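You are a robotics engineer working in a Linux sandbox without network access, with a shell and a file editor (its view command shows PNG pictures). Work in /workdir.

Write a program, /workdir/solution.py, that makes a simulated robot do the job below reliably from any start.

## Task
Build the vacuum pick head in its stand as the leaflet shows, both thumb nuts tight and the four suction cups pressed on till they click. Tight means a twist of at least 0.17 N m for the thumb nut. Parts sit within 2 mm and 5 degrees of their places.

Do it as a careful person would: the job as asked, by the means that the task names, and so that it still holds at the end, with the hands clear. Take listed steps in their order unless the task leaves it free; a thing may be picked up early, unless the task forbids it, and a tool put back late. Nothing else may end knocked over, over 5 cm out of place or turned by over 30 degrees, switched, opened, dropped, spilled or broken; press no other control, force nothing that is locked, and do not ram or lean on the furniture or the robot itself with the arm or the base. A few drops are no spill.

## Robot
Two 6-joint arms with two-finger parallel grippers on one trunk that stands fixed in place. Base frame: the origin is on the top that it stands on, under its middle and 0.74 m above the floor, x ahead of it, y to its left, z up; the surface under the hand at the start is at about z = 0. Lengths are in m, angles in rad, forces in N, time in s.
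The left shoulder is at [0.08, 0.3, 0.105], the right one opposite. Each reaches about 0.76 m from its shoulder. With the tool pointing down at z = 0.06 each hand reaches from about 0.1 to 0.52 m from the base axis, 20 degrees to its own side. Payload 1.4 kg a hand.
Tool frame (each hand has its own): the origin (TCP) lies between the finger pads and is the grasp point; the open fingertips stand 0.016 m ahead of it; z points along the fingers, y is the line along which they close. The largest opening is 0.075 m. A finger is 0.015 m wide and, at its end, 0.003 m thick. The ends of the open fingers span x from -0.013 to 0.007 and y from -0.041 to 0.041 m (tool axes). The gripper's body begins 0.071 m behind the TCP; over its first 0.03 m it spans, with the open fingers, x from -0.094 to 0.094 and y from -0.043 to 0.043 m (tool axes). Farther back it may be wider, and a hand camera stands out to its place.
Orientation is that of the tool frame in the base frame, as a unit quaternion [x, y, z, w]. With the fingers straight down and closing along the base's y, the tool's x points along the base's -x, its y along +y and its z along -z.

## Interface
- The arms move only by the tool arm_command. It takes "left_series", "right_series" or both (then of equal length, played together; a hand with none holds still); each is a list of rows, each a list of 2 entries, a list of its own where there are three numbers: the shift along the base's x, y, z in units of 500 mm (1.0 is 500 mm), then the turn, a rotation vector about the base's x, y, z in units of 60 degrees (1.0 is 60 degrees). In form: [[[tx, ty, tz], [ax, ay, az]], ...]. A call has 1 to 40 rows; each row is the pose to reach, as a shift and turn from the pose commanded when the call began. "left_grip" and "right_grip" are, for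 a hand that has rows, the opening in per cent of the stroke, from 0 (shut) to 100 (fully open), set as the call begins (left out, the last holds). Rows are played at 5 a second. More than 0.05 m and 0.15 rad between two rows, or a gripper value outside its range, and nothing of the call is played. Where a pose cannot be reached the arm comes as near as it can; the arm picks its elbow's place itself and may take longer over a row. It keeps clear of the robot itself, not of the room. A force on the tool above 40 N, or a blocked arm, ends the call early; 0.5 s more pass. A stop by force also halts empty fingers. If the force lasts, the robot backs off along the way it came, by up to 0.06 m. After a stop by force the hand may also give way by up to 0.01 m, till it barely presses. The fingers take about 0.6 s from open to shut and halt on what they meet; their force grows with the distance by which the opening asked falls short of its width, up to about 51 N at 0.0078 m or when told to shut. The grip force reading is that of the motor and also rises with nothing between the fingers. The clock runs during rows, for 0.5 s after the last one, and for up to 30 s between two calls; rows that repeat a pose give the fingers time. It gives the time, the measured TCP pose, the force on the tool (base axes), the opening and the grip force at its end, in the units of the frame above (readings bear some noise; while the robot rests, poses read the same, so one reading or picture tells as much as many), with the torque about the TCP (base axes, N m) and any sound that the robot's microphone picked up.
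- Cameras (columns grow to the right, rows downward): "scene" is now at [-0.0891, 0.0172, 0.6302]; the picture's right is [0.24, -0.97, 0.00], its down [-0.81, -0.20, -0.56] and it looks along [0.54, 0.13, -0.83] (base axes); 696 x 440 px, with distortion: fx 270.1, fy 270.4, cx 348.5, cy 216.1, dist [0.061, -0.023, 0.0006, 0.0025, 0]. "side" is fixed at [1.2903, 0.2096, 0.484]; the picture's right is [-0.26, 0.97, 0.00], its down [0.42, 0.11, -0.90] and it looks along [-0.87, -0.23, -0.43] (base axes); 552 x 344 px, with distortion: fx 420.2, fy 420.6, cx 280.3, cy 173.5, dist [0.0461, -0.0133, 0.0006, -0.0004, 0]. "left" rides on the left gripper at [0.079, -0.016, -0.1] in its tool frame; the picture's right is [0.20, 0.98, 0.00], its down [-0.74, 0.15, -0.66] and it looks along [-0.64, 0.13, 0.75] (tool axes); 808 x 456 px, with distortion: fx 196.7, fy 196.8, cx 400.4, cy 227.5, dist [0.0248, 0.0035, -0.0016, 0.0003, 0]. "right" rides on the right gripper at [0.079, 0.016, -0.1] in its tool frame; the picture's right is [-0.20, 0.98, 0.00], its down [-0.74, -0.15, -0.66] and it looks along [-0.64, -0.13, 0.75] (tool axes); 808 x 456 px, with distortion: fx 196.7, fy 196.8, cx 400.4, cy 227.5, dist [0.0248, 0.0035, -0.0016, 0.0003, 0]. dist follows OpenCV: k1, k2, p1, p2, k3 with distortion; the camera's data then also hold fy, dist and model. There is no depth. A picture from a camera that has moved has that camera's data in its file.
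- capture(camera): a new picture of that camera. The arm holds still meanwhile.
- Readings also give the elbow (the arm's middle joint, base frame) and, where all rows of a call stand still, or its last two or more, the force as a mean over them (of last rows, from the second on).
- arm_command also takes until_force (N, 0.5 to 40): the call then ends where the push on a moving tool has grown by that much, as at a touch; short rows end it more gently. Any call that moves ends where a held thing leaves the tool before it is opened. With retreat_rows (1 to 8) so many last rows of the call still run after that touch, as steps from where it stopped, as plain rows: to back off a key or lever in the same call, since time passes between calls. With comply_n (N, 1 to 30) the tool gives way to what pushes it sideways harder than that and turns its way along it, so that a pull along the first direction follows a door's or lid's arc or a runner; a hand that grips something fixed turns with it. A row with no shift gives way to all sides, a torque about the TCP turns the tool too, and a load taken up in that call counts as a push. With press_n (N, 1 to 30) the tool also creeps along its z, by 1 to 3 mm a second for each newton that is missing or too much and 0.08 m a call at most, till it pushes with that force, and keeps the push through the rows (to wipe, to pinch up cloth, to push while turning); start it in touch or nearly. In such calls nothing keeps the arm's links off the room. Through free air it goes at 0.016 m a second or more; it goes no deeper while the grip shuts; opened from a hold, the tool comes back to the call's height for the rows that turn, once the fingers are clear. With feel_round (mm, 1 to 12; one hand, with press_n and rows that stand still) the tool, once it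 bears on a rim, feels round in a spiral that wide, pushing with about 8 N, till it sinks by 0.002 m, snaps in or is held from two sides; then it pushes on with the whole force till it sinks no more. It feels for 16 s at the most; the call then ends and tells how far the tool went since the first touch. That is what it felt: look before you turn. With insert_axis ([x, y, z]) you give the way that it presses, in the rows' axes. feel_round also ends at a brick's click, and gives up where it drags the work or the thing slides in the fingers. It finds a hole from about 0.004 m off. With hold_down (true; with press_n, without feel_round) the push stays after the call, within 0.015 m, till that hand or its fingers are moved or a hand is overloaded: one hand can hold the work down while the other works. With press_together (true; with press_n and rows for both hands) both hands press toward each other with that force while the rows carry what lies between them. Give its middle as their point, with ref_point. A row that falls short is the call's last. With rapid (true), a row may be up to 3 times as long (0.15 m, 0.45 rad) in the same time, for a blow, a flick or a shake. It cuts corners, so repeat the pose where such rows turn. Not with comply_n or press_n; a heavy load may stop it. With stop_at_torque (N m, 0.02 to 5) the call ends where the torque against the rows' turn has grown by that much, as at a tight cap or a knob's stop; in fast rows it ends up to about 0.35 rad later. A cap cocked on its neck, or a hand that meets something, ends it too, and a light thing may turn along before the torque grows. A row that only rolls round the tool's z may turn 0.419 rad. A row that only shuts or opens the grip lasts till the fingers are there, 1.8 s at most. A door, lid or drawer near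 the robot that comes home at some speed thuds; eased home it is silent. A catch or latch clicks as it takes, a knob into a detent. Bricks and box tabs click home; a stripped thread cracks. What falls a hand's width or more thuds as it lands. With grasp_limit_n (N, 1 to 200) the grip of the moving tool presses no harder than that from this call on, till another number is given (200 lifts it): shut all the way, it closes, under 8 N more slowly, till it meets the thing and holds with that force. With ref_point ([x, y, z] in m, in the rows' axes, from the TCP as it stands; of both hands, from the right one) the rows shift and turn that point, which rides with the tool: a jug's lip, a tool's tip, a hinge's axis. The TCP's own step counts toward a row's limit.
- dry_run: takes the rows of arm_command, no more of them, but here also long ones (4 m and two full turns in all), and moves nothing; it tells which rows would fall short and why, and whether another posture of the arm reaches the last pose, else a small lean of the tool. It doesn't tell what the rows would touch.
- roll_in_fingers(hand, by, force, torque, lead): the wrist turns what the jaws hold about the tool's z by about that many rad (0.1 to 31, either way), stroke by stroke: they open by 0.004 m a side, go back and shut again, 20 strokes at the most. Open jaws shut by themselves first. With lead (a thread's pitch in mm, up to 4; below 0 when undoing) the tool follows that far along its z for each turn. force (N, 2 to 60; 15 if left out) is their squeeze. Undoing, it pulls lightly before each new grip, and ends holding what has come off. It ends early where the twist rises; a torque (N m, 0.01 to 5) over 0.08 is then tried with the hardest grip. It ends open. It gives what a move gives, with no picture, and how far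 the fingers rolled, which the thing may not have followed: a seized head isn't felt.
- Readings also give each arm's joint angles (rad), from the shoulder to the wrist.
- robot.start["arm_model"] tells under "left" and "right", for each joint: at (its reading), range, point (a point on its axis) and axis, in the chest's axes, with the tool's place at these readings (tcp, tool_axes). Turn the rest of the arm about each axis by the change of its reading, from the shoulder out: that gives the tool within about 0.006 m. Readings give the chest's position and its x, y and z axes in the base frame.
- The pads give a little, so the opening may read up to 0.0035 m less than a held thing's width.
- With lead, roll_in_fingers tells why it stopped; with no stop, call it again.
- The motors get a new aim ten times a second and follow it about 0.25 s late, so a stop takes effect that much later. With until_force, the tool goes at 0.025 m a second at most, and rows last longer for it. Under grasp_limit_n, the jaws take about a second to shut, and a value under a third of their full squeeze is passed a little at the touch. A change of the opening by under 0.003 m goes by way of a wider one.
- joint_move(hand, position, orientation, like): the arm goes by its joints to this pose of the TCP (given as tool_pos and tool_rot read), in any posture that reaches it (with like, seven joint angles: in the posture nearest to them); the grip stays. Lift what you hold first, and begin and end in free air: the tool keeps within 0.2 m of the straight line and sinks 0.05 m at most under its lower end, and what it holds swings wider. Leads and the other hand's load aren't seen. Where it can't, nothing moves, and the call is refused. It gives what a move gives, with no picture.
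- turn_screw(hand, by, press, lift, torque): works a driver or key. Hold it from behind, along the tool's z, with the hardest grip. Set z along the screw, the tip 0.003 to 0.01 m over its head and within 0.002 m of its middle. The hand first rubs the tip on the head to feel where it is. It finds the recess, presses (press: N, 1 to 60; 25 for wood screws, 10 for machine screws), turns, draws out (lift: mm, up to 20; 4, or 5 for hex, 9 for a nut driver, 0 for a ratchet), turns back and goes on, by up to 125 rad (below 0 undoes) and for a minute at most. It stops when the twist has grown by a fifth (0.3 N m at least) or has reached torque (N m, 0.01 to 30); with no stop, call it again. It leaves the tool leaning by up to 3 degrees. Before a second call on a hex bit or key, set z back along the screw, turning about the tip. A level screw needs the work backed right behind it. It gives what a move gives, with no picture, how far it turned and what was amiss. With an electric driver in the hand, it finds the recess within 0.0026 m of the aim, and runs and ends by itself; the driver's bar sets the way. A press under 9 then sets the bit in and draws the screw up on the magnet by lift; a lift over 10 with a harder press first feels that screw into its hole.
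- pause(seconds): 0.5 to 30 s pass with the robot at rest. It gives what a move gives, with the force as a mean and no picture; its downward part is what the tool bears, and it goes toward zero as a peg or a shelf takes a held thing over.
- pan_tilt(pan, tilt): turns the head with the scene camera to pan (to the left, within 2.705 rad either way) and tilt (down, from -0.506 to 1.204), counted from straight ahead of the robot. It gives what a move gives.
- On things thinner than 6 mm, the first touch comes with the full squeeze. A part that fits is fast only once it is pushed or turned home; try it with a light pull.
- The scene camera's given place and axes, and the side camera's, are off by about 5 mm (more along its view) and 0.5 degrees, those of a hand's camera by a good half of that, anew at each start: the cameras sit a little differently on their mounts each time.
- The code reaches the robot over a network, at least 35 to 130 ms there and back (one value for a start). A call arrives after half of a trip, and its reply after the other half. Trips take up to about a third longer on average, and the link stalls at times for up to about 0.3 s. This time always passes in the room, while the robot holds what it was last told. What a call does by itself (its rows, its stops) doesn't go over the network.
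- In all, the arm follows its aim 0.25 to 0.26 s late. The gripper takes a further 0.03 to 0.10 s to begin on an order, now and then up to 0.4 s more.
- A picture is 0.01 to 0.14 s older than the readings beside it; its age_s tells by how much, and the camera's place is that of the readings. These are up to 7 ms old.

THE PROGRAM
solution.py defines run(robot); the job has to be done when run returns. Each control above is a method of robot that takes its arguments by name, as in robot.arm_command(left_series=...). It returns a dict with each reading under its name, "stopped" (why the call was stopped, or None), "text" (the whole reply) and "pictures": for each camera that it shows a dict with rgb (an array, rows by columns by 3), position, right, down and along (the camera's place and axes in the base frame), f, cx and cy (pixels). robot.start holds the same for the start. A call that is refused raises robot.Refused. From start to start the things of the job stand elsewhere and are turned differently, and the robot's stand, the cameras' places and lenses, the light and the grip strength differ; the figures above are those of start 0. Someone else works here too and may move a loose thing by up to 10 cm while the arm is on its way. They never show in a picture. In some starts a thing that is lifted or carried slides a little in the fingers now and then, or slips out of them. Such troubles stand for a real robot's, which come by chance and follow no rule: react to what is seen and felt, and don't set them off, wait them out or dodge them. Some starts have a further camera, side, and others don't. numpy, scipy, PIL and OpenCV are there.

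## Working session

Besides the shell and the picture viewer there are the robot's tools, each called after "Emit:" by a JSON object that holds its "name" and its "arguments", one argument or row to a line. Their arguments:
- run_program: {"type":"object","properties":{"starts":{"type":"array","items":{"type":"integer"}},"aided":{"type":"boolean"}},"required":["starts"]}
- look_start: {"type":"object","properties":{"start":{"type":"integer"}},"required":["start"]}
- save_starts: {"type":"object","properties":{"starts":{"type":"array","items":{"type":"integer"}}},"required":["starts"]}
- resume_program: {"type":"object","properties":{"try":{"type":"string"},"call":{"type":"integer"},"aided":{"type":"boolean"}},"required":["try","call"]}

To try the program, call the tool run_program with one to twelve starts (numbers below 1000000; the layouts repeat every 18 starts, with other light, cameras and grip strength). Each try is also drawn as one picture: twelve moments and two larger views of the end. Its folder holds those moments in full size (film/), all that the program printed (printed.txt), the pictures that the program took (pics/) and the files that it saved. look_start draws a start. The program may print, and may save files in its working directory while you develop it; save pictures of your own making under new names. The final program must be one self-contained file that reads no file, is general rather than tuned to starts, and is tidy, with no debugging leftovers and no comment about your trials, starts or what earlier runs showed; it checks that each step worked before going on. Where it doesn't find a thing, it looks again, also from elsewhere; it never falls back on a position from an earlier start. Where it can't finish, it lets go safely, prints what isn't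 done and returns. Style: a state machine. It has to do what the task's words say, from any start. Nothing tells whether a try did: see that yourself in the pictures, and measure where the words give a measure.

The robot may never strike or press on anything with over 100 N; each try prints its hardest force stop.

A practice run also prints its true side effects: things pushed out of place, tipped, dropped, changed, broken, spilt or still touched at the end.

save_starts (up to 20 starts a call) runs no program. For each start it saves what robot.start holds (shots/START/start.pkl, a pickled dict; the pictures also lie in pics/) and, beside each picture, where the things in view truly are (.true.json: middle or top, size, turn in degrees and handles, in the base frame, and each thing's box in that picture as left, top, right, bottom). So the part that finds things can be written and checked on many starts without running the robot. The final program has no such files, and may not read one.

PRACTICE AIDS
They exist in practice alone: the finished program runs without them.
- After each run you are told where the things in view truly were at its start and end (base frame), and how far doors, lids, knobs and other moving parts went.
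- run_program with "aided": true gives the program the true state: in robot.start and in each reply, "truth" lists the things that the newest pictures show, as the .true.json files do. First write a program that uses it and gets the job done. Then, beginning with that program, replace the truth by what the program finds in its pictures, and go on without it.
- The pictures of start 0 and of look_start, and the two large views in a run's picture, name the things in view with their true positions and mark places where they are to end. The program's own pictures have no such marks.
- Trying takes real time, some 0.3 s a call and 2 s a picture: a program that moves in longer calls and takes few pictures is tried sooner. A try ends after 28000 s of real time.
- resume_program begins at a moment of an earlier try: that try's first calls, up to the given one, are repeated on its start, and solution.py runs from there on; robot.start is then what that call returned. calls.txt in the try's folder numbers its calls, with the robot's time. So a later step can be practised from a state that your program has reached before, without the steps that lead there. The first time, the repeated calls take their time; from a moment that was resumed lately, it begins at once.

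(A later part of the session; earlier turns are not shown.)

```bash
cd /workdir/dev; cat p_job.py
```

```text
# ---------------------------------------------------------------- the job

SEARCH_ORDER = ("leaflet", "stand", "plate rest", "board", "block", "bar rest", "nut", "nut")
NEEDED = {"bar": 1, "stem": 4, "plate": 1, "nut": 2, "cup": 4}
GRIP = {"bar": 200, "plate": 200, "stem": 30, "cup": 25, "nut": 30}                 # newtons
ENTRY = {"bar": 10, "plate": 42, "stem": SPIGOT, "cup": 10, "nut": 7}               # how high over its seat a part first meets it
HOME = {"bar": 4, "plate": 4, "stem": 5, "cup": 7, "nut": 3}                        # and under what height it is in
LEADING = {"bar": [(-90, 0, 0), (90, 0, 0)], "plate": [(-60, 0, 0), (60, 0, 0)],    # the points of it that have to line up
           "stem": [(0, 0, -SPIGOT)], "cup": [(0, 0, 0)], "nut": [(0, 0, 0)]}
PLAY = {"bar": 1.6, "plate": 1.4, "stem": 1.1, "cup": 1.4, "nut": 1.1}                # how far off it still finds its way in
PLATE_TOP = BAR_HEIGHT + FLANGE + PLATE_HEIGHT
TIGHT = 0.26                # N m, with a margin over what the task asks for
MOST_TROUBLES = 9           # at any one step


class Seat:
    """A place for a part on another thing, or on the table."""

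    def __init__(self, parent, local):
        self.parent, self.local = parent, local
        self.final = parent is not None and parent.root().kind == "stand"

    def pose(self):
        return self.local if self.parent is None else self.parent.pose() @ self.local

    def turned(self):
        return Seat(self.parent, self.local @ pose(rot_z(np.pi)))


class Job:
    """The state machine: each state is a method that returns the name of the next."""

    def __init__(self, robot):
        self.world = World(robot)
        self.seated, self.run_down, self.tight, self.shifted, self.troubles = [], [], [], [], 0
        self.hand = self.part = self.carry = self.hold = self.source = self.seat = self.heading = self.strokes = None
        self.spot, self.pushes, self.scouted, self.unseen, self.lowest = np.zeros(3), [], [], 0, np.inf

    def step(self, state):
        try:
            return getattr(self, state)()
        except (Trouble, self.world.robot.Refused) as trouble:
            print(f"{state}: {trouble}")
            self.troubles += 1
            return "recover" if self.troubles <= MOST_TROUBLES else "give_up"

    def advance(self, done):
        """Notes that a step has been done with the present part."""
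        done.append(self.part)
        self.troubles, self.lowest = 0, np.inf
        for hand in self.world.hands.values():
            hand.shunned = []

    # Finding the things.

    def prepare(self):
        world = self.world
        for hand in world.hands.values():
            hand.calibrate(world.view(hand.side))
        for hand in world.hands.values():
            hand.take_command()
            fold(hand, np.r_[hand.q[0], PARKED["right"][1:]])
        fold(world.hands["left"], PARKED["left"])
        world.call("pan_tilt", pan=0.15, tilt=1.03)
        return "survey"

    def overviews(self):
        """Pictures of the table: by the head, and then by each hand from on high."""
        world = self.world
        for hand in world.hands.values():
            park(hand)
        yield world.overview()
        for hand, posture in product(world.hands.values(), LOOKOUTS):
            with suppress(Trouble):
                park(world.other(hand))
                travel(hand, posture, STROKE)
                yield world.overview(hand)

    def cover(self, overview, root):
        for thing in self.world.things:
            if thing.root() is root:
                overview.cover(thing.shape, thing.pose())

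    def find(self, overview, kind, thing):
        """Seeks a thing of this kind, which is new or else may have been moved; says whether it was found."""
        world = self.world
        loads = LOADS[kind] if thing is None else [(load.kind, load.pose_on_parent()) for load in world.loads(thing)]
        sure, T = overview.find(kind, loads, None if thing is None or kind == "nut" else thing.pose())
        print(" ", kind, round(sure, 2), T[:2, 3], round(yaw_of(T) / DEG))  # dev
        if sure < SURE:
            return False
        if thing is None:
            thing = world.add(kind, None, T, np.zeros(6))
            for load, local in loads:
                world.add(load, thing, local, spread_of(0.3, 0.3 * (load not in ROUND), 0, 0))
        thing.put(None, T, spread_of(4, 1.0 * (kind != "nut"), 0, 0))
        world.belief.tie(thing.slot, overview.slots, overview.slopes(T, world.belief.x))
        self.cover(overview, thing)
        return True

    def survey(self):
        """Finds whatever is still needed and hasn't been found, or may have been moved."""
        world, sought = self.world, []
        for k, kind in enumerate(SEARCH_ORDER):
            thing = (world.all(kind) + [None, None])[SEARCH_ORDER[:k].count(kind)]
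            if thing is None or thing.root().kind not in ("stand", "leaflet") and (kind == "nut" or world.loads(thing)):
                sought.append((kind, thing))
        for overview in self.overviews():
            for thing in world.things:
                if thing.parent is None and (thing.kind, thing) not in sought:
                    self.cover(overview, thing)
            sought = [(kind, thing) for kind, thing in sought if not self.find(overview, kind, thing)]
            if not sought:
                return "choose"
        if any(thing is None for _, thing in sought):
            raise Trouble("not found: " + ", ".join(kind for kind, _ in sought))
        return "choose"

    def scout(self):
        """Takes the hand's measure of the stand, before the hand has to pass close by it."""
        hand, stand = self.hand, self.world.one("stand")
        point, room = stand.pose()[:3, 3], Room(hand, parked=True)
        for back in (0, 0.1, 0.2):
            postures = [hand.joints_to(pose(tool_axes(heading, pitch * DEG), point + height * UP - back * rot_z(heading)[:, 0]), 0.04)
                        for heading in headings_at(hand, point, 30)[3:6] for pitch, height in product((10, 25, 40), (0.13, 0.16))]
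            postures = [q for q in postures if q is not None and room.risk(q, STROKE) < 2]
            if postures:
                break
        park(self.world.other(hand))
        travel(hand, min(postures, key=lambda q: strain_of(q) + room.risk(q, STROKE) + hand.distrust(q), default=None))
        self.see(stand, doubt=12)
        self.scouted.append(hand)
        return "choose"

    # Deciding what comes next.

    def done(self, kind):
        return [part for part in self.seated if part.kind == kind]

    def free_places(self, kind, places, height):
        """The seats along the bar that have no such part yet, the farthest from the robot first."""
        bar = self.world.one("bar")
        seats = [Seat(bar, place(x, height)) for x in places]
        seats = [s for s in seats if all(norm((part.pose() - s.pose())[:2, 3]) > 0.01 for part in self.done(kind))]
        return sorted(seats, key=lambda seat: -norm(seat.pose()[:2, 3] - (0, -0.1)))

    def choose(self):
        """The leaflet's order; the plate rocks on the stems, so both nuts are run down before either is tightened."""
        world, nuts, self.hand = self.world, self.done("nut"), None
        if not self.done("bar"):
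            return self.plan("bar", Seat(world.one("stand"), place(0, POCKET_FLOOR)))
        if len(self.done("stem")) < 4:
            return self.plan("stem", self.free_places("stem", HOLES, BAR_HEIGHT)[0])
        if not self.done("plate"):
            return self.plan("plate", Seat(world.one("bar"), place(0, BAR_HEIGHT + FLANGE)))
        waiting = [nut for nut in nuts if nut not in self.run_down]
        if not waiting and len(nuts) < 2:
            return self.plan("nut", self.free_places("nut", STUDS, PLATE_TOP + THREAD_START)[-1])
        if len(self.tight) < 2:
            self.part = (waiting or [nut for nut in nuts if nut not in self.tight])[-1]
            return "reach_nut"
        if len(self.done("cup")) < 4:
            return self.plan("cup", self.free_places("cup", HOLES, BAR_HEIGHT + STEM_BODY)[0])
        return "finish"

    def plan(self, kind, seat):
        """Picks the part of this kind that is easiest to carry to the seat; one that lies askew on the stand goes first."""
        goals = [seat.pose()] if kind in ROUND else [seat.pose(), seat.turned().pose()]
        parts, carries = [part for part in self.world.all(kind) if part not in self.seated], []
        for part in [part for part in parts if part.root().kind == "stand"] or parts:
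            if all(carry.cost > 3 for carry in carries):
                carries.append(Carry(self.world, part, goals))
                if kind not in ROUND and part.root().kind.endswith("rest") and part not in self.shifted and carries[0].cost > 5:
                    carries.append(Shift(self.world, part, goals, carries[0].cost))
        carry = min(carries, key=lambda c: c.cost, default=None)
        if carry is not None and kind in ("nut", "cup") and carry.cost > 5 and carry.part not in self.shifted:
            relay = Relay(self.world, carry.part, goals, carry.cost)
            if relay.cost < carry.cost:
                carry, seat = relay, Seat(None, relay.stop)
        if carry is None or carry.cost == np.inf:
            raise Trouble(f"no hand can carry the {kind}")
        self.carry, self.hand, self.part, self.seat = carry, carry.hand, carry.part, seat
        g = carry.grasp  # dev
        print("carry", kind, carry.hand.side, round(carry.cost, 2), (g.at / MM).round(), round(g.pitch / DEG), round(g.cost, 1), g.square, type(carry).__name__, round(carries[0].cost, 1))  # dev
        return "approach" if self.hand in self.scouted else "scout"

    # Taking a part.

    def see(self, *things, doubt=4, hanging=False):
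        shown = self.world.look(self.hand, *things, doubt=doubt, hanging=hanging)
        self.unseen = 0 if shown else self.unseen + 1
        if not shown:
            raise Trouble(f"the {things[0].kind} isn't where it was thought to be")

    def line_up(self, thing, goal, points, tolerance):
        """Looks and corrects till these points of the tool are at their places at the goal."""
        hand = self.hand
        for _ in range(3):
            self.see(thing)
            near = hand.off(goal(), points) < 2.5 * tolerance
            if hand.settle(goal(), points, tolerance, 3) and near:
                return
        if hand.off(goal(), points) > tolerance + 0.0015:
            raise Trouble("the hand doesn't come to its place")

    def pinch(self, width, force, rows=4):
        self.hand.grip(0, force, rows)
        if not width - 0.005 < self.hand.width < width + 0.004:
            raise Trouble("the fingers don't hold the part as they should")

    def approach(self):
        world, hand, part, carry = self.world, self.hand, self.part, self.carry
        grasp, lift, opening = carry.grasp, LIFT[part.kind], carry.grasp.width + SPARE_OPENING
        park(world.other(hand))
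        high = hand.joints_to(carry.tool(0.065), 0.04)
        clear = high is not None and Room(hand).risk(high, opening) + hand.distrust(high) < 1.5
        travel(hand, high if clear else hand.joints_to(carry.tool(lift)), opening)
        if part.root().kind != "stand":
            part.root().doubt(2)
        self.see(part, doubt=12)
        if clear:
            hand.move(carry.tool(lift - 0.003), 0.06)
            self.see(part)
        hand.settle(carry.tool(lift - 0.006), [grasp.tip], 0.002, 2)
        hand.move(carry.tool(0.001))
        self.line_up(part, carry.tool, [grasp.tip], 0.0012)
        return "shift" if isinstance(carry, Shift) else "take"

    def drag(self, tool, force):
        """Moves the hand to this pose, with a force for the friction of what it moves along."""
        hand = self.hand
        way = (tool - hand.pose())[:3, 3] * (1, 1, 0)
        hand.move(tool, 0.02, learn=False, effort=force * (way / norm(way) + 0.5 * UP * (hand.width < self.carry.pinch.width + 0.004))
                  @ hand.slopes(self.carry.pinch.tip)[:3])

    def shift(self):
        """Turns the part with the open fingers, then pinches its end and draws it nearer."""
        hand, part, shift, rest = self.hand, self.part, self.carry, self.part.parent
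        self.shifted.append(part)
        if not np.allclose(shift.turned, part.local):
            self.drag(shift.pinch.tool(rest.pose() @ shift.turned), 0.2 * WEIGHTS[part.kind])
        self.pinch(shift.pinch.width, 20)
        self.drag(shift.pinch.tool(rest.pose() @ shift.drawn), 0.4 * WEIGHTS[part.kind])
        hand.relax()
        hand.grip(shift.pinch.width + SPARE_OPENING)
        local = inverse(rest.pose()) @ hand.pose() @ inverse(shift.pinch.tool(pose()))
        part.put(rest, flat_pose(*local[:2, 3], yaw_of(local), part.local[2, 3]), spread_of(4, 3, 0, 0))
        rest.doubt(3)
        hand.move(shift.pinch.above(hand.pose(), LIFT[part.kind], True))
        self.see(part, rest, doubt=12)
        return "choose"

    def take(self):
        hand, part, grasp = self.hand, self.part, self.carry.grasp
        self.pinch(grasp.width, GRIP[part.kind])
        self.world.look(hand, part, doubt=0)
        if part.root().kind != "stand":
            self.source = Seat(part.parent, part.pose_on_parent())
        self.attach()
        clear = part.pose()[2, 3] + LIFT[part.kind]
        hand.move(grasp.above(hand.pose(), LIFT[part.kind], True))
        part.doubt(0.5)
        self.see(part, hanging=True)
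        if part.pose()[2, 3] < clear - 0.008:
            hand.rise(clear - part.pose()[2, 3])
            self.see(part, hanging=True)
        return "bring"

    def attach(self):
        """The part now goes with the hand; the pads have drawn it to their middle and, lying flat, squared it."""
        hand, part, grasp = self.hand, self.part, self.carry.grasp
        local = inverse(hand.pose()) @ part.pose()
        across = np.array([0, 1.0, 0]) - local[1, 2] * local[:3, 2] if part.kind in ROUND else local[:3, 1] * np.sign(local[1, 1])
        R = rot_of(np.cross(across / norm(across), (0, 1, 0)) * grasp.square) @ local[:3, :3]
        part.put(hand, pose(R, apply(local, grasp.at) * (1, 0, 1) - R @ grasp.at), spread_of(1.5, 4) * (not grasp.square))
        part.doubt(1, 1.0)
        hand.held, hand.weight, self.hold = part, WEIGHTS[part.kind], Hold(grasp, part)

    # Putting it in its seat.

    def goal(self, height=0.0):
        """The tool's pose that has the held part so high over its seat."""
        return shifted(self.hold.tool(self.seat.pose(), self.heading), self.spot + height * UP)

    def points(self):
        return apply(self.part.pose_on_parent(), np.array(LEADING[self.part.kind]) * MM)

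    def heights(self):
        return self.hand.miss(self.goal(), self.points())[:, 2]

    def bring(self):
        hand, part, seat = self.hand, self.part, self.seat
        poses = [seat.pose()] if part.kind in ROUND else [seat.pose(), seat.turned().pose()]
< truncated lines 295-304 >
....parent.doubt(0.4)
        self.see(part, *[seat.parent.root()] if seat.parent else (), hanging=True)
        hand.settle(self.goal(HOVER[part.kind] - 0.004), self.points(), 0.006, 2)
        hand.move(self.goal(ENTRY[part.kind] * MM + 0.007))
        self.see(part, hanging=True)
        return "insert"

    def peek(self):
        """Looks at the stand from beside the seat, since from right above it a long part hides most of it."""
        hand, above = self.hand, self.goal(HOVER[self.part.kind] + 0.012)
        room, load = Room(hand), hand.load()
        tools = [turned_about(shifted(above, side * aside * above[:3, 1]), self.seat.pose()[:3, 3], turn)
                 for side, (aside, turn) in product((-1, 1), ((0.045, 0), (0.02, 0.4), (0.02, -0.4)))]
        postures = [q for q in (hand.joints_to(tool, 0.04) for tool in tools) if q is not None and room.gaps(q, hand.width, load).min() > 0.012]
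        if postures:
            travel(hand, min(postures, key=lambda q: strain_of(q) + room.risk(q, hand.width) + hand.distrust(q)))
            self.part.doubt(0.5)
            self.see(self.part, self.seat.parent.root(), hanging=True)

    def next_spot(self, tries):
        """Where to try, off the seat's seen place: the likeliest spot after tries that have borne on its rim at these readings.

        The camera judges least well along its line of sight."""
        hand, points, size = self.hand, self.points(), PLAY[self.part.kind] * MM
        grid = np.mgrid[-5:5.1:0.25, -5:5.1:0.25, :1].reshape(3, -1).T * size
        own = grid @ rot_z(heading_of(hand.pose())) / size
        odds = sum(share * np.exp(-0.5 * np.sum((own / spread) ** 2, axis=1)) for share, spread in ((1, 1.4), (0.15, (3.5, 1.6, 1))))

        def catch(spot):
            return np.exp(-(np.linalg.norm((grid - spot)[:, :2], axis=1) / size) ** 4)

        for readings in tries:
            spots = [(apply(hand.pose_at(q), points) - apply(self.goal(), points)).mean(0) + self.spot for q in readings]
            odds *= 1 - 0.85 * np.max([catch(spot) for spot in spots], axis=0)
        return max(grid, key=lambda spot: catch(spot) @ odds)

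    def home(self):
        """The height under which the part is in its seat."""
        return (HOME[self.part.kind] if self.seat.final else 3) * MM

    def insert(self):
        hand, entry, tries, self.world.heard = self.hand, ENTRY[self.part.kind] * MM, [], ""
        for _ in range(8):
            if not tries or self.heights().max() > self.home():
                hand.nudge(self.goal(entry + 0.004), self.points())
                self.line_up(self.part, lambda: self.goal(entry + 0.003), self.points(), 0.9 * PLAY[self.part.kind] * MM)
            self.pushes = []
            if self.lower():
                return "press" if self.part.kind == "cup" and self.seat.final else "release"
            lowest = min(height for height, _ in self.pushes)
            tries.append([q for height, q in self.pushes if height < lowest + 0.002])
            hand.move(self.goal(entry + 0.007))
            self.part.doubt(0.7)
            self.see(self.part, hanging=True)
            self.spot = self.next_spot(tries)
            print("  spot", (self.spot / MM).round(1))  # dev
        raise Trouble(f"the {self.part.kind} doesn't go into its seat")

    def clicked(self):
        return self.part.kind == "cup" and "snap" in self.world.heard

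    def stirring(self, height, radius):
        """Poses that take the part once round a circle at this height; a long part is also swivelled."""
        swivel = radius / 0.12 * (self.part.kind not in ROUND)
        return [turned_about(shifted(self.goal(height), radius * rot_z(a)[:, 0]), self.seat.pose()[:3, 3], swivel * np.sin(2 * a))
                for a in np.linspace(0, 2 * np.pi, 13) if radius]

    def push(self, force, step=0.004, stir=0.0):
        """One step down with this force behind it, after stirring the part round so wide a circle; gives how far it sank."""
        hand, before = self.hand, self.heights().mean()
        if force:
            path = hand.readings(self.stirring(before - 0.002, stir) + [self.goal(before - step)])
            hand.follow(path, hold=1, learn=False, effort=-force * hand.slopes(self.points().mean(0))[2])
        else:
            hand.nudge(self.goal(before - step), self.points(), height=0.6, learn=False)
        self.pushes.append((self.heights().mean(), hand.q + hand.slack))
        print("   push", force, stir, (self.heights() / MM).round(1))  # dev
        return before - self.heights().mean()

    def sink(self, rim, home):
        """Lets the part down till it stops; where it catches, pushes harder, and under the rim also stirs it."""
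        caught = 0
        for _ in range(40):
            stir = min(caught - 1.5, 3.5) * MM if caught > 2 else 0.0
            sank = self.push(2 * min(caught, 2), 0.006 if self.part.kind == "plate" else 0.004, stir)
            caught = caught + 1 if sank < 0.001 else min(caught, 1) if sank > 0.003 else caught
            top = self.heights().max()
            if self.clicked() or caught > (1 if top < home - 0.001 else 6 if top < rim else 2):
                return

    def lower(self):
        """Says whether the part could be let down into its seat."""
        rim, home = (ENTRY[self.part.kind] - 3) * MM, self.home()
        for _ in range(2):
            self.sink(rim, home)
            self.part.doubt(0.5)
            self.world.look(self.hand, self.part)
            print("  depth", (self.heights() / MM).round(1))  # dev
            if self.clicked() or not home <= self.heights().max() < rim:
                break
        return self.clicked() or self.heights().max() < home

    def press(self):
        for force, stir in ((5, 0), (8, 0), (11, 0), (11, 0.001), (14, 0), (17, 0), (20, 0)):
            if not self.clicked():
                self.push(force, 0.002, stir)
        if not self.clicked():
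            raise Trouble("the cup doesn't click")
        return "release"

    def open_up(self):
        hand = self.hand
        hand.weight = 0.0
        hand.relax()
        hand.grip(hand.width + SPARE_OPENING)
        hand.held = None

    def release(self):
        world, hand, part, seat = self.world, self.hand, self.part, self.seat
        self.open_up()
        part.put(seat.parent, seat.local, spread_of(1.0, 0.5, 1.5, 1))
        world.look(hand, part, doubt=0)
        hand.rise(HOVER[part.kind])
        self.see(part, doubt=0)
        error = world.belief.x[part.slot]
        print("seated", part.kind, error * 1000)  # dev
        if seat.final:
            points = np.array(LEADING[part.kind]) * MM
            rise = (apply(small_pose(error), points) - points)[:, 2]
            if not self.clicked() and (np.abs(rise).max() > 0.004 or norm(error[3:5]) > 8 * DEG):
                raise Trouble(f"the {part.kind} hasn't stayed in its seat")
            play = flat_pose(error[0], error[1], error[5]) if part.kind == "bar" else pose()
            part.put(seat.parent, seat.local @ play, spread_of(0.4, 0.15, 0.6 if part.kind == "nut" else 0.1, 0.1))
            self.advance(self.seated)
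        elif isinstance(self.carry, Relay):
            self.shifted.append(part)
        return "choose"

    # Turning the nuts.

    def clearance(self):
        """How high the nut stands over the plate."""
        return self.part.pose_on_parent()[2, 3] - PLATE_TOP * MM

    def reach_nut(self):
        world, nut = self.world, self.part
        strokes = self.strokes = Strokes(world, nut, shifted(nut.pose(), -self.clearance() * UP))
        hand = self.hand = strokes.hand
        print("strokes", hand.side, round(strokes.grasp.pitch / DEG), round(strokes.first / DEG), round(strokes.last / DEG), round(strokes.easiest / DEG), strokes.opening)  # dev
        park(world.other(hand))
        travel(hand, hand.joints_to(strokes.tool(strokes.easiest, 0.022)), strokes.opening)
        self.see(nut, doubt=0)
        hand.settle(strokes.tool(strokes.easiest, 0.018), [strokes.grasp.tip], 0.002, 2)
        hand.move(strokes.tool(strokes.easiest, 0.001))
        self.line_up(nut, lambda: strokes.tool(strokes.easiest), [strokes.grasp.tip], 0.0015)
        return "tighten" if nut in self.run_down else "screw"

    def swing_to(self, heading):
        """Takes the open fingers round the nut; where they end too low, they are centred before they rise past its head."""
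        hand, strokes, tip = self.hand, self.strokes, [self.strokes.grasp.tip]
        if not hand.aim_known:
            hand.grip(strokes.opening, 200, 1)
            hand.take_command()
        hand.follow([hand.q + hand.slack] * 2 + strokes.path(heading, lift=strokes.lift), hold=1, width=strokes.opening, grasp_limit_n=200)
        height = hand.miss(strokes.tool(heading), tip)[0, 2]
        if height < -0.002:
            hand.settle(strokes.tool(heading, height), tip, 0.0035, 2, 0.6)
        hand.settle(strokes.tool(heading), tip, 0.0025, 2, 1)

    def stroke(self, angle, force, pace, torque):
        """Grips the nut and turns it by this angle at most; gives how far, and whether it met that torque."""
        hand, nut, strokes = self.hand, self.part, self.strokes
        heading = min(strokes.first, max(strokes.last + angle, strokes.easiest + angle / 2))
        self.swing_to(heading)
        if not hand.settle(strokes.tool(heading), [strokes.grasp.tip], 0.0045, 2, 1):
            raise Trouble("the fingers don't come round the nut")
        self.pinch(0.024, force, 2 + force // 20)
        start = strokes.heading()
        free = hand.follow(strokes.path(max(start - angle, strokes.last), pace, THREAD_LEAD * MM), hold=2, learn=False, stop_at_torque=torque)
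        turned = start - strokes.heading()
        nut.local = shifted(nut.local, -min(THREAD_LEAD * MM * turned / (2 * np.pi), max(self.clearance(), 0)) * UP)
        self.world.belief.loosen(nut.slot[2:3], [0.06 * MM])
        print("   stroke", free, round(turned / DEG), round(self.clearance() / MM, 2), force)  # dev
        return turned, not free

    def screw(self):
        """Runs the nut down till it is just clear of the plate."""
        in_all, unwatched, stops = 0.0, 0.0, 0
        while stops < 4 and in_all < 20 * np.pi:
            angle = (self.clearance() - 0.0008) / (THREAD_LEAD * MM) * 2 * np.pi
            if angle < 0.5 or stops > 1 and self.clearance() < 0.002:
                self.advance(self.run_down)
                return "tighten" if len(self.run_down) == 2 else "leave_nut"
            turned, stopped = self.stroke(angle, 20, 0.125, 0.13)
            in_all, unwatched, stops = in_all + max(turned, 0.3), unwatched + turned, (stops + 1) * stopped
            if stopped or unwatched > min(5.0, angle - 0.6):
                self.see(self.part, doubt=0)
                unwatched = 0.0
                if self.clearance() < self.lowest - 0.001:
                    self.lowest, self.troubles = self.clearance(), 0
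        raise Trouble("the nut doesn't go down")

    def tighten(self):
        """Turns the nut slowly in a firm grip till, in a fresh grip too, it stands against the torque."""
        stops = 0
        for _ in range(30):
            turned, stopped = self.stroke(60 * DEG, 42, 0.035, TIGHT)
            stops = (stops + 1) * stopped
            if stops > (1 if turned < 9 * DEG else 3):
                return "leave_nut"
        raise Trouble("the nut doesn't get tight")

    def leave_nut(self):
        hand, strokes = self.hand, self.strokes
        hand.relax()
        self.swing_to(strokes.easiest)
        hand.move(strokes.tool(strokes.easiest, 0.022))
        self.see(self.part, doubt=0)
        print("nut at", round(self.clearance() / MM, 2))  # dev
        if len(self.run_down) == 2:
            if self.clearance() > 0.002:
                raise Trouble("the nut has stopped short of the plate")
            self.advance(self.tight)
        return "choose"

    # When something has gone wrong.

    def recover(self):
        """Gets the hand clear and goes on from where that leaves the job."""
        hand, part = self.hand, self.part
        if hand is None:
            return "survey"
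        if not hand.aim_known:
            hand.take_command()
        if hand.bound_for is not None:
            hand.shunned.append(hand.bound_for)
        if hand.held is None:
            return "withdraw"
        if hand.width < 0.6 * self.hold.width - 0.002:
            return "miss"
        if self.seat.final and self.clicked():
            return "release"
        if hand.pose()[2, 3] < 0.17:
            hand.rise(HOVER[part.kind])
        part.doubt(2)
        self.see(part, doubt=8, hanging=True)
        if self.troubles % 3 == 0:
            self.seat = self.source
        return "bring"

    def withdraw(self):
        """Gets the empty hand clear; a nut that is missed on the stand again and again is then sought on the table."""
        hand, part = self.hand, self.part
        hand.relax()
        hand.grip(max(hand.width, NUT_OPENINGS[0] if part.kind in ROUND else 0.05))
        if hand.pose()[2, 3] < 0.15:
            hand.rise(0.04)
        if part.kind == "nut" and self.unseen > 2 and part not in self.run_down:
            part.put(None, flat_pose(*part.pose()[:2, 3], 0), spread_of(4, 0, 0, 0))
            self.seated = [other for other in self.seated if other is not part]
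        self.hand = None
        return "survey"

    def miss(self):
        """The part has left the fingers."""
        hand, part = self.hand, self.part
        hand.held, hand.weight = None, 0.0
        part.put(self.source.parent, self.source.local, spread_of(3, 2, 0, 0))
        hand.grip(self.hold.width + SPARE_OPENING)
        self.world.look(hand, part, doubt=12)
        self.world.view("scene")  # dev
        return "withdraw"

    def give_up(self):
        """Sets down what is held and says what isn't done."""
        hand = self.hand
        if hand is not None and hand.held is not None:
            with suppress(Trouble, self.world.robot.Refused):
                for _ in range(40):
                    height = hand.pose()[2, 3]
                    hand.move(shifted(hand.pose(), -0.008 * UP), learn=False)
                    if height - hand.pose()[2, 3] < 0.002:
                        break
            with suppress(Trouble, self.world.robot.Refused):
                self.open_up()
                hand.rise(0.04)
        left = [f"{count - len(self.done(kind))} {kind} to fit" for kind, count in NEEDED.items() if len(self.done(kind)) < count]
        print("Not done:", ", ".join(left + [f"{2 - len(self.tight)} nut to tighten"] * (len(self.tight) < 2)))
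        return "finish"

    def finish(self):
        for hand in self.world.hands.values():
            with suppress(Trouble, self.world.robot.Refused):
                park(hand)
        return None


def run(robot):
    job, state = Job(robot), "prepare"
    while state:
        state = job.step(state)
```

```bash
cd /workdir/dev; sed -n 290,308p p_job.py; echo ------; cat p_hand.py
```

```text
        return self.hand.miss(self.goal(), self.points())[:, 2]

    def bring(self):
        hand, part, seat = self.hand, self.part, self.seat
        poses = [seat.pose()] if part.kind in ROUND else [seat.pose(), seat.turned().pose()]
        cost, best, self.heading = Station(hand, part, poses, False).best(self.hold)
        if cost == np.inf:
            raise Trouble(f"the {part.kind} can't be brought to its seat as it is held")
        self.seat, self.spot = seat if best is poses[0] else seat.turned(), np.zeros(3)
        if seat.final and part.kind not in ROUND:
            self.peek()
        travel(hand, hand.joints_to(self.goal(HOVER[part.kind])))
        part.doubt(0.5)
        if seat.final and seat.parent.kind == "bar":
            seat.parent.doubt(0.4)
        self.see(part, *[seat.parent.root()] if seat.parent else (), hanging=True)
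        hand.settle(self.goal(HOVER[part.kind] - 0.004), self.points(), 0.006, 2)
        hand.move(self.goal(ENTRY[part.kind] * MM + 0.007))
        self.see(part, hanging=True)
------
# ---------------------------------------------------------------- moving a hand

OFFSET_SPREAD = np.array([0.012, 0.012, 0.012, 0.03, 0.035, 0.06])      # of the motors' zeros
WANDER_SPREAD = np.array([0.0015, 0.0013, 0.0013, 0.004, 0.0025, 0.0025])   # of what changes with the posture
BACKLASH = np.array([0.002, 0, 0, 0, 0.002, 0.0025])
STIFFNESS = np.array([80.0, 80, 80, 10, 10, 10])
FRICTION = np.array([0.0048, 0.0055, 0.003, 0.0085, 0.0117, 0.0107])    # as the lag that overcomes it
LOADED_FRICTION = np.array([0.0017, 0.0017, 0.0018, 0.007, 0.007, 0.007])     # the same, for each N m
SCATTER = np.array([0.002, 0.003, 0.0045, 0.0035, 0.002, 0.002])        # of where a joint comes to rest
WIDEST_LEAD = 0.07          # an arm that rests much farther than this from its aim counts as blocked
JOINT_SETS = [np.flatnonzero(bits) for bits in np.mgrid[(slice(2),) * 6].reshape(6, -1).T[1:]]


class Trouble(Exception):
    """A step that didn't work."""


class Lag:
    """What has been learnt of each soft joint's bias and friction, beyond their usual values."""

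    def __init__(self):
        self.state = np.zeros((6, 2))
        self.cov = np.tile(np.diag([0.003, 0.002]) ** 2, (6, 1, 1))

    def fade(self, keep):
        self.state *= keep
        self.cov = keep ** 2 * self.cov + (1 - keep ** 2) * Lag().cov

    def learn(self, joint, direction, miss):
        row, cov = np.array([1, direction]), self.cov[joint]
        gain = cov @ row / (row @ cov @ row + SCATTER[joint] ** 2)
        self.state[joint] = np.clip(self.state[joint] + gain * np.clip(miss, -0.012, 0.012), (-0.02, -0.006), (0.02, 0.008))
        self.cov[joint] = cov - np.outer(gain, row @ cov)


class Hand:
    """One arm: where it truly is, and moves that make up for its soft joints."""

    def __init__(self, world, side):
        self.world, self.side, belief = world, side, world.belief
        self.foot_slot = belief.add(spread_of(3, 0.1, 2, 0.9))
        self.offset_slot, self.wander_slot = belief.add(OFFSET_SPREAD), belief.add(WANDER_SPREAD)
        self.mount_slot = belief.add(spread_of(2.3, 0.25))
        self.slots = np.r_[self.foot_slot, self.offset_slot, self.wander_slot, self.mount_slot]
        self.nominal_mount = camera_mount(side)
        self.q, self.slack = np.delete(world.reply[side + "_joint angles"], 2), np.zeros(6)
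        self.aim, self.aim_known, self.lag = self.q.copy(), False, Lag()
        self.held, self.weight, self.bound_for, self.shunned = None, 0.0, None, []
        self.read(world.reply)

    # Where it is.

    def read(self, reply):
        self.width, self.force = reply[self.side + "_width"], np.array(reply[self.side + "_contact_force"])
        self.moment = np.array(reply[self.side + "_moment"])
        q = np.delete(reply[self.side + "_joint angles"], 2)
        J = jacobian(self.side, q)[:3]
        miss = reply[self.side + "_tool_pos"] - forward(self.side, q)[:3, 3]
        self.set_joints(q + J.T @ np.linalg.solve(J @ J.T + 0.01 * np.eye(3), miss))

    def read_camera(self, view):
        q = joints_for(self.side, view.told @ inverse(self.nominal_mount), -0.1)
        if q is not None and np.abs(q - self.q).max() < 0.05:
            self.set_joints(q)

    def set_joints(self, q):
        step, belief = np.abs(q - self.q).max(), self.world.belief
        self.slack = np.clip(self.slack - (q - self.q), -BACKLASH, BACKLASH)
        belief.fade(self.wander_slot, np.exp(-step / 0.1), WANDER_SPREAD)
        belief.loosen(self.offset_slot, 0.3 * WANDER_SPREAD * np.sqrt(step))
        self.lag.fade(np.exp(-step / 6 - norm((forward(self.side, q) - forward(self.side, self.q))[:3, 3]) / 0.6))
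        self.q = q

    def errors(self, x):
        x = self.world.belief.x if x is None else x
        base = pose(p=base_of(self.side))
        return base @ small_pose(x[self.foot_slot]) @ inverse(base), x[self.offset_slot] + x[self.wander_slot]

    def pose(self, x=None):
        foot, offsets = self.errors(x)
        return foot @ forward(self.side, self.q + self.slack + offsets)

    def pose_at(self, q):
        foot, offsets = self.errors(None)
        return foot @ forward(self.side, q + offsets)

    def joints_to(self, T, margin=0.02):
        """The readings at which the tool truly has this pose, or None."""
        foot, offsets = self.errors(None)
        q = joints_for(self.side, inverse(foot) @ T, margin - 0.1)
        if q is None or (q - offsets < LOW + margin).any() or (q - offsets > HIGH - margin).any() or q[2] < 0.3 + 2 * margin:
            return None
        return q - offsets

    def mount(self, x=None):
        return self.nominal_mount @ small_pose((self.world.belief.x if x is None else x)[self.mount_slot])

    def camera(self):
        return self.pose() @ self.mount()

    def load(self):
        """Balls that fill what the hand holds, in the tool's frame."""
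        return None if self.held is None else moved_balls(self.held.pose_on_parent(), self.held.balls())

    def calibrate(self, view):
        """Finds how the camera sits on the gripper from the outline of the open fingers."""
        belief = self.world.belief
        fit = Fit(view, [gripper_shape(self.width)], lambda x: [inverse(self.mount(x))], belief.x, belief.cov,
                  active=self.mount_slot)
        if fit.support()[0] > 0.7:
            belief.x, belief.cov = fit.x, fit.cov
        return fit.support()[0] > 0.7

    def slopes(self, point, q=None):
        """How a point of the tool shifts, and the tool turns, with each joint."""
        q = (self.q if q is None else q) + self.errors(None)[1]
        J, lever = jacobian(self.side, q), forward(self.side, q)[:3, :3] @ point
        return np.vstack([J[:3] + np.cross(J[3:].T, lever).T, J[3:]])

    def distrust(self, q):
        """A cost for postures like those in which the present step has failed."""
        return sum(5 * np.exp(-(norm(q - other) / 0.45) ** 2) for other in self.shunned)

    def miss(self, T, points):
        """How far these points of the tool are from where they would be at pose T."""
        return apply(self.pose(), points) - apply(T, points)

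    # How it moves.

    def leads(self, q, effort=None):
        """How far each aim must lead its joint to bear the load and give an effort, and to overcome friction."""
        torques = np.zeros(6) if effort is None else effort.copy()
        if self.weight:
            torques += self.weight * self.slopes(self.held.pose_on_parent()[:3, 3], q)[2]
        friction = FRICTION + LOADED_FRICTION * np.abs(torques + own_torques(self.side, q))
        return torques / STIFFNESS + self.lag.state[:, 0], friction + self.lag.state[:, 1]

    def take_command(self):
        """Makes the pose that the arm is commanded to known exactly."""
        T = forward(self.side, self.aim)
        with suppress(self.world.robot.Refused):
            self.world.call("joint_move", hand=self.side, position=T[:3, 3].tolist(),
                            orientation=Rotation.from_matrix(T[:3, :3]).as_quat().tolist(), like=np.insert(self.aim, 2, 0).tolist())
            self.aim_known = True

    def rows(self, aims):
        start = forward(self.side, self.aim)
        steps = [difference(forward(self.side, aim), start) for aim in aims]
        return [[(s[:3] / 0.5).tolist(), (s[3:] / (60 * DEG)).tolist()] for s in steps]

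    def send(self, aims, width=None, **options):
        """Plays these aims of the joints as rows; says whether to their end, and not to the torque asked for or a little short."""
        fine, last = [], self.aim
        for aim in aims:
            aim = np.clip(aim, LOW + 0.005, HIGH - 0.005)
            aim[2] = max(aim[2], 0.27)
            step = difference(forward(self.side, aim), forward(self.side, last))
            count = int(max(norm(step[:3]) / 0.042, norm(step[3:]) / 0.14)) + 1
            fine += list(np.linspace(last, aim, count + 1)[1:])
            last = aim
        if width is not None:
            options[self.side + "_grip"] = float(np.clip(100 * width / STROKE, 0, 100))
        for first in range(0, len(fine), 40):
            options[self.side + "_series"] = self.rows(fine[first:first + 40])
            reply = self.world.call("arm_command", **options)
            self.aim = fine[first:first + 40][-1]
            if reply["stopped"] or "out of reach" in reply["text"]:
                short = norm(difference(forward(self.side, fine[-1]), forward(self.side, self.q))[:3])
                self.aim, self.aim_known = self.q + self.leads(self.q)[0], False
                if "torque grew" in reply["text"]:
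                    return False
                if reply["stopped"] or short > 0.01 or "stop_at_torque" in options:
                    raise Trouble(reply["stopped"] or "the arm can't get there")
                self.take_command()
                return False
        return True

    def follow(self, path, hold=2, learn=True, effort=None, **options):
        """Leads the joints along a path of readings, each aim ahead of its joint by the friction."""
        last, aims = self.q + self.slack, []
        bias, friction = self.leads(self.q, effort)
        direction = np.clip((self.aim - self.q - bias) / friction, -0.8, 0.8)
        travel, slack = np.zeros(6), self.slack
        for q in path:
            step = q - last
            direction = np.clip(direction + step / 0.0005, -1, 1)
            travel = np.where(step * travel >= 0, travel + step, step)
            slack = np.clip(slack - step, -BACKLASH, BACKLASH)
            bias, friction = self.leads(q, effort)
            aims.append(q - slack + bias + friction * direction)
            last = q
        rests = aims[-1:] * hold
        if norm(difference(forward(self.side, aims[-1]), forward(self.side, last))[:3]) > WIDEST_LEAD:
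            rests = [aims[-1], aims[-1] - 1.3 * friction * direction * (direction * bias > 0)]
        if not self.send(aims + rests, **options):
            return False
        for j in np.flatnonzero(np.abs(travel) > 0.0015) if learn else ():
            side = np.sign(travel[j])
            miss = aims[-1][j] - self.q[j] - bias[j] - friction[j] * side
            if (self.q[j] - last[j] + travel[j]) * side > 0.005 + BACKLASH[j] or miss * side > 0:
                self.lag.learn(j, side, miss)
        return True

    def readings(self, poses):
        path = [self.joints_to(T, 0.0) for T in poses]
        if any(q is None for q in path):
            raise Trouble("a pose is out of reach")
        return path

    def line(self, T, speed=0.04):
        """Readings along the straight way to a true pose."""
        start = self.pose()
        way = difference(T, start)
        shares = np.linspace(0, 1, int(max(norm(way[:3]) / (0.2 * speed), norm(way[3:]) / 0.1)) + 2)[1:]
        return self.readings(pose(rot_of(t * way[3:]) @ start[:3, :3], start[:3, 3] + t * way[:3]) for t in shares)

    def move(self, T, speed=0.04, **options):
        return self.follow(self.line(T, speed), **options)

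    def rise(self, height):
        """Goes straight up by this height; where the tool can't keep its lean on the way, the lean gives."""
        try:
            path = self.line(shifted(self.pose(), height * UP))
        except Trouble:
            step = np.linalg.pinv(self.slopes(np.zeros(3))[:3]) @ (height * UP)
            path = list(np.linspace(self.q, self.q + step, 7)[1:])
        self.follow(path)

    def nudge(self, T, points, height=0.4, lever=0.04, **options):
        """A short move towards pose T by just those joints that bring these points of the tool nearest to their places.

        An error in height counts by the given share, and one in angle as if at the lever's end."""
        weights = np.tile([1, 1, height], len(points)) / np.sqrt(len(points))
        slopes = [self.slopes(point) for point in points]
        A = np.vstack([weights[:, None] * np.vstack([J[:3] for J in slopes]), lever * slopes[0][3:]])
        wanted = np.r_[-weights * self.miss(T, points).ravel(), lever * difference(T, self.pose())[3:]]
        scatter, options_left = ((A * SCATTER) ** 2).sum(0), []
        for joints in JOINT_SETS:
            step = np.zeros(6)
            step[joints] = np.linalg.solve(A[:, joints].T @ A[:, joints] + 0.0003 * np.eye(len(joints)), A[:, joints].T @ wanted)
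            options_left.append((norm(A @ step - wanted) ** 2 + 0.6 * scatter[joints].sum(), step))
        step = min(options_left, key=lambda option: option[0])[1]
        return self.follow([self.q + self.slack + step], hold=1, **options)

    def off(self, T, points, height=0.4):
        return np.linalg.norm(self.miss(T, points) * (1, 1, height), axis=1).max()

    def settle(self, T, points, tolerance, tries=5, height=0.4):
        """Moves in free air till these points of the tool are within the tolerance of their places at pose T."""
        for _ in range(tries):
            if self.off(T, points, height) < tolerance:
                return True
            self.nudge(T, points, height)
        return self.off(T, points, height) < tolerance

    def relax(self):
        """Takes away whatever effort the arm makes."""
        self.follow([self.q + self.slack], hold=0, learn=False)

    def grip(self, width, force=200, rows=2):
        self.send([self.aim] * rows, width, grasp_limit_n=force)
```

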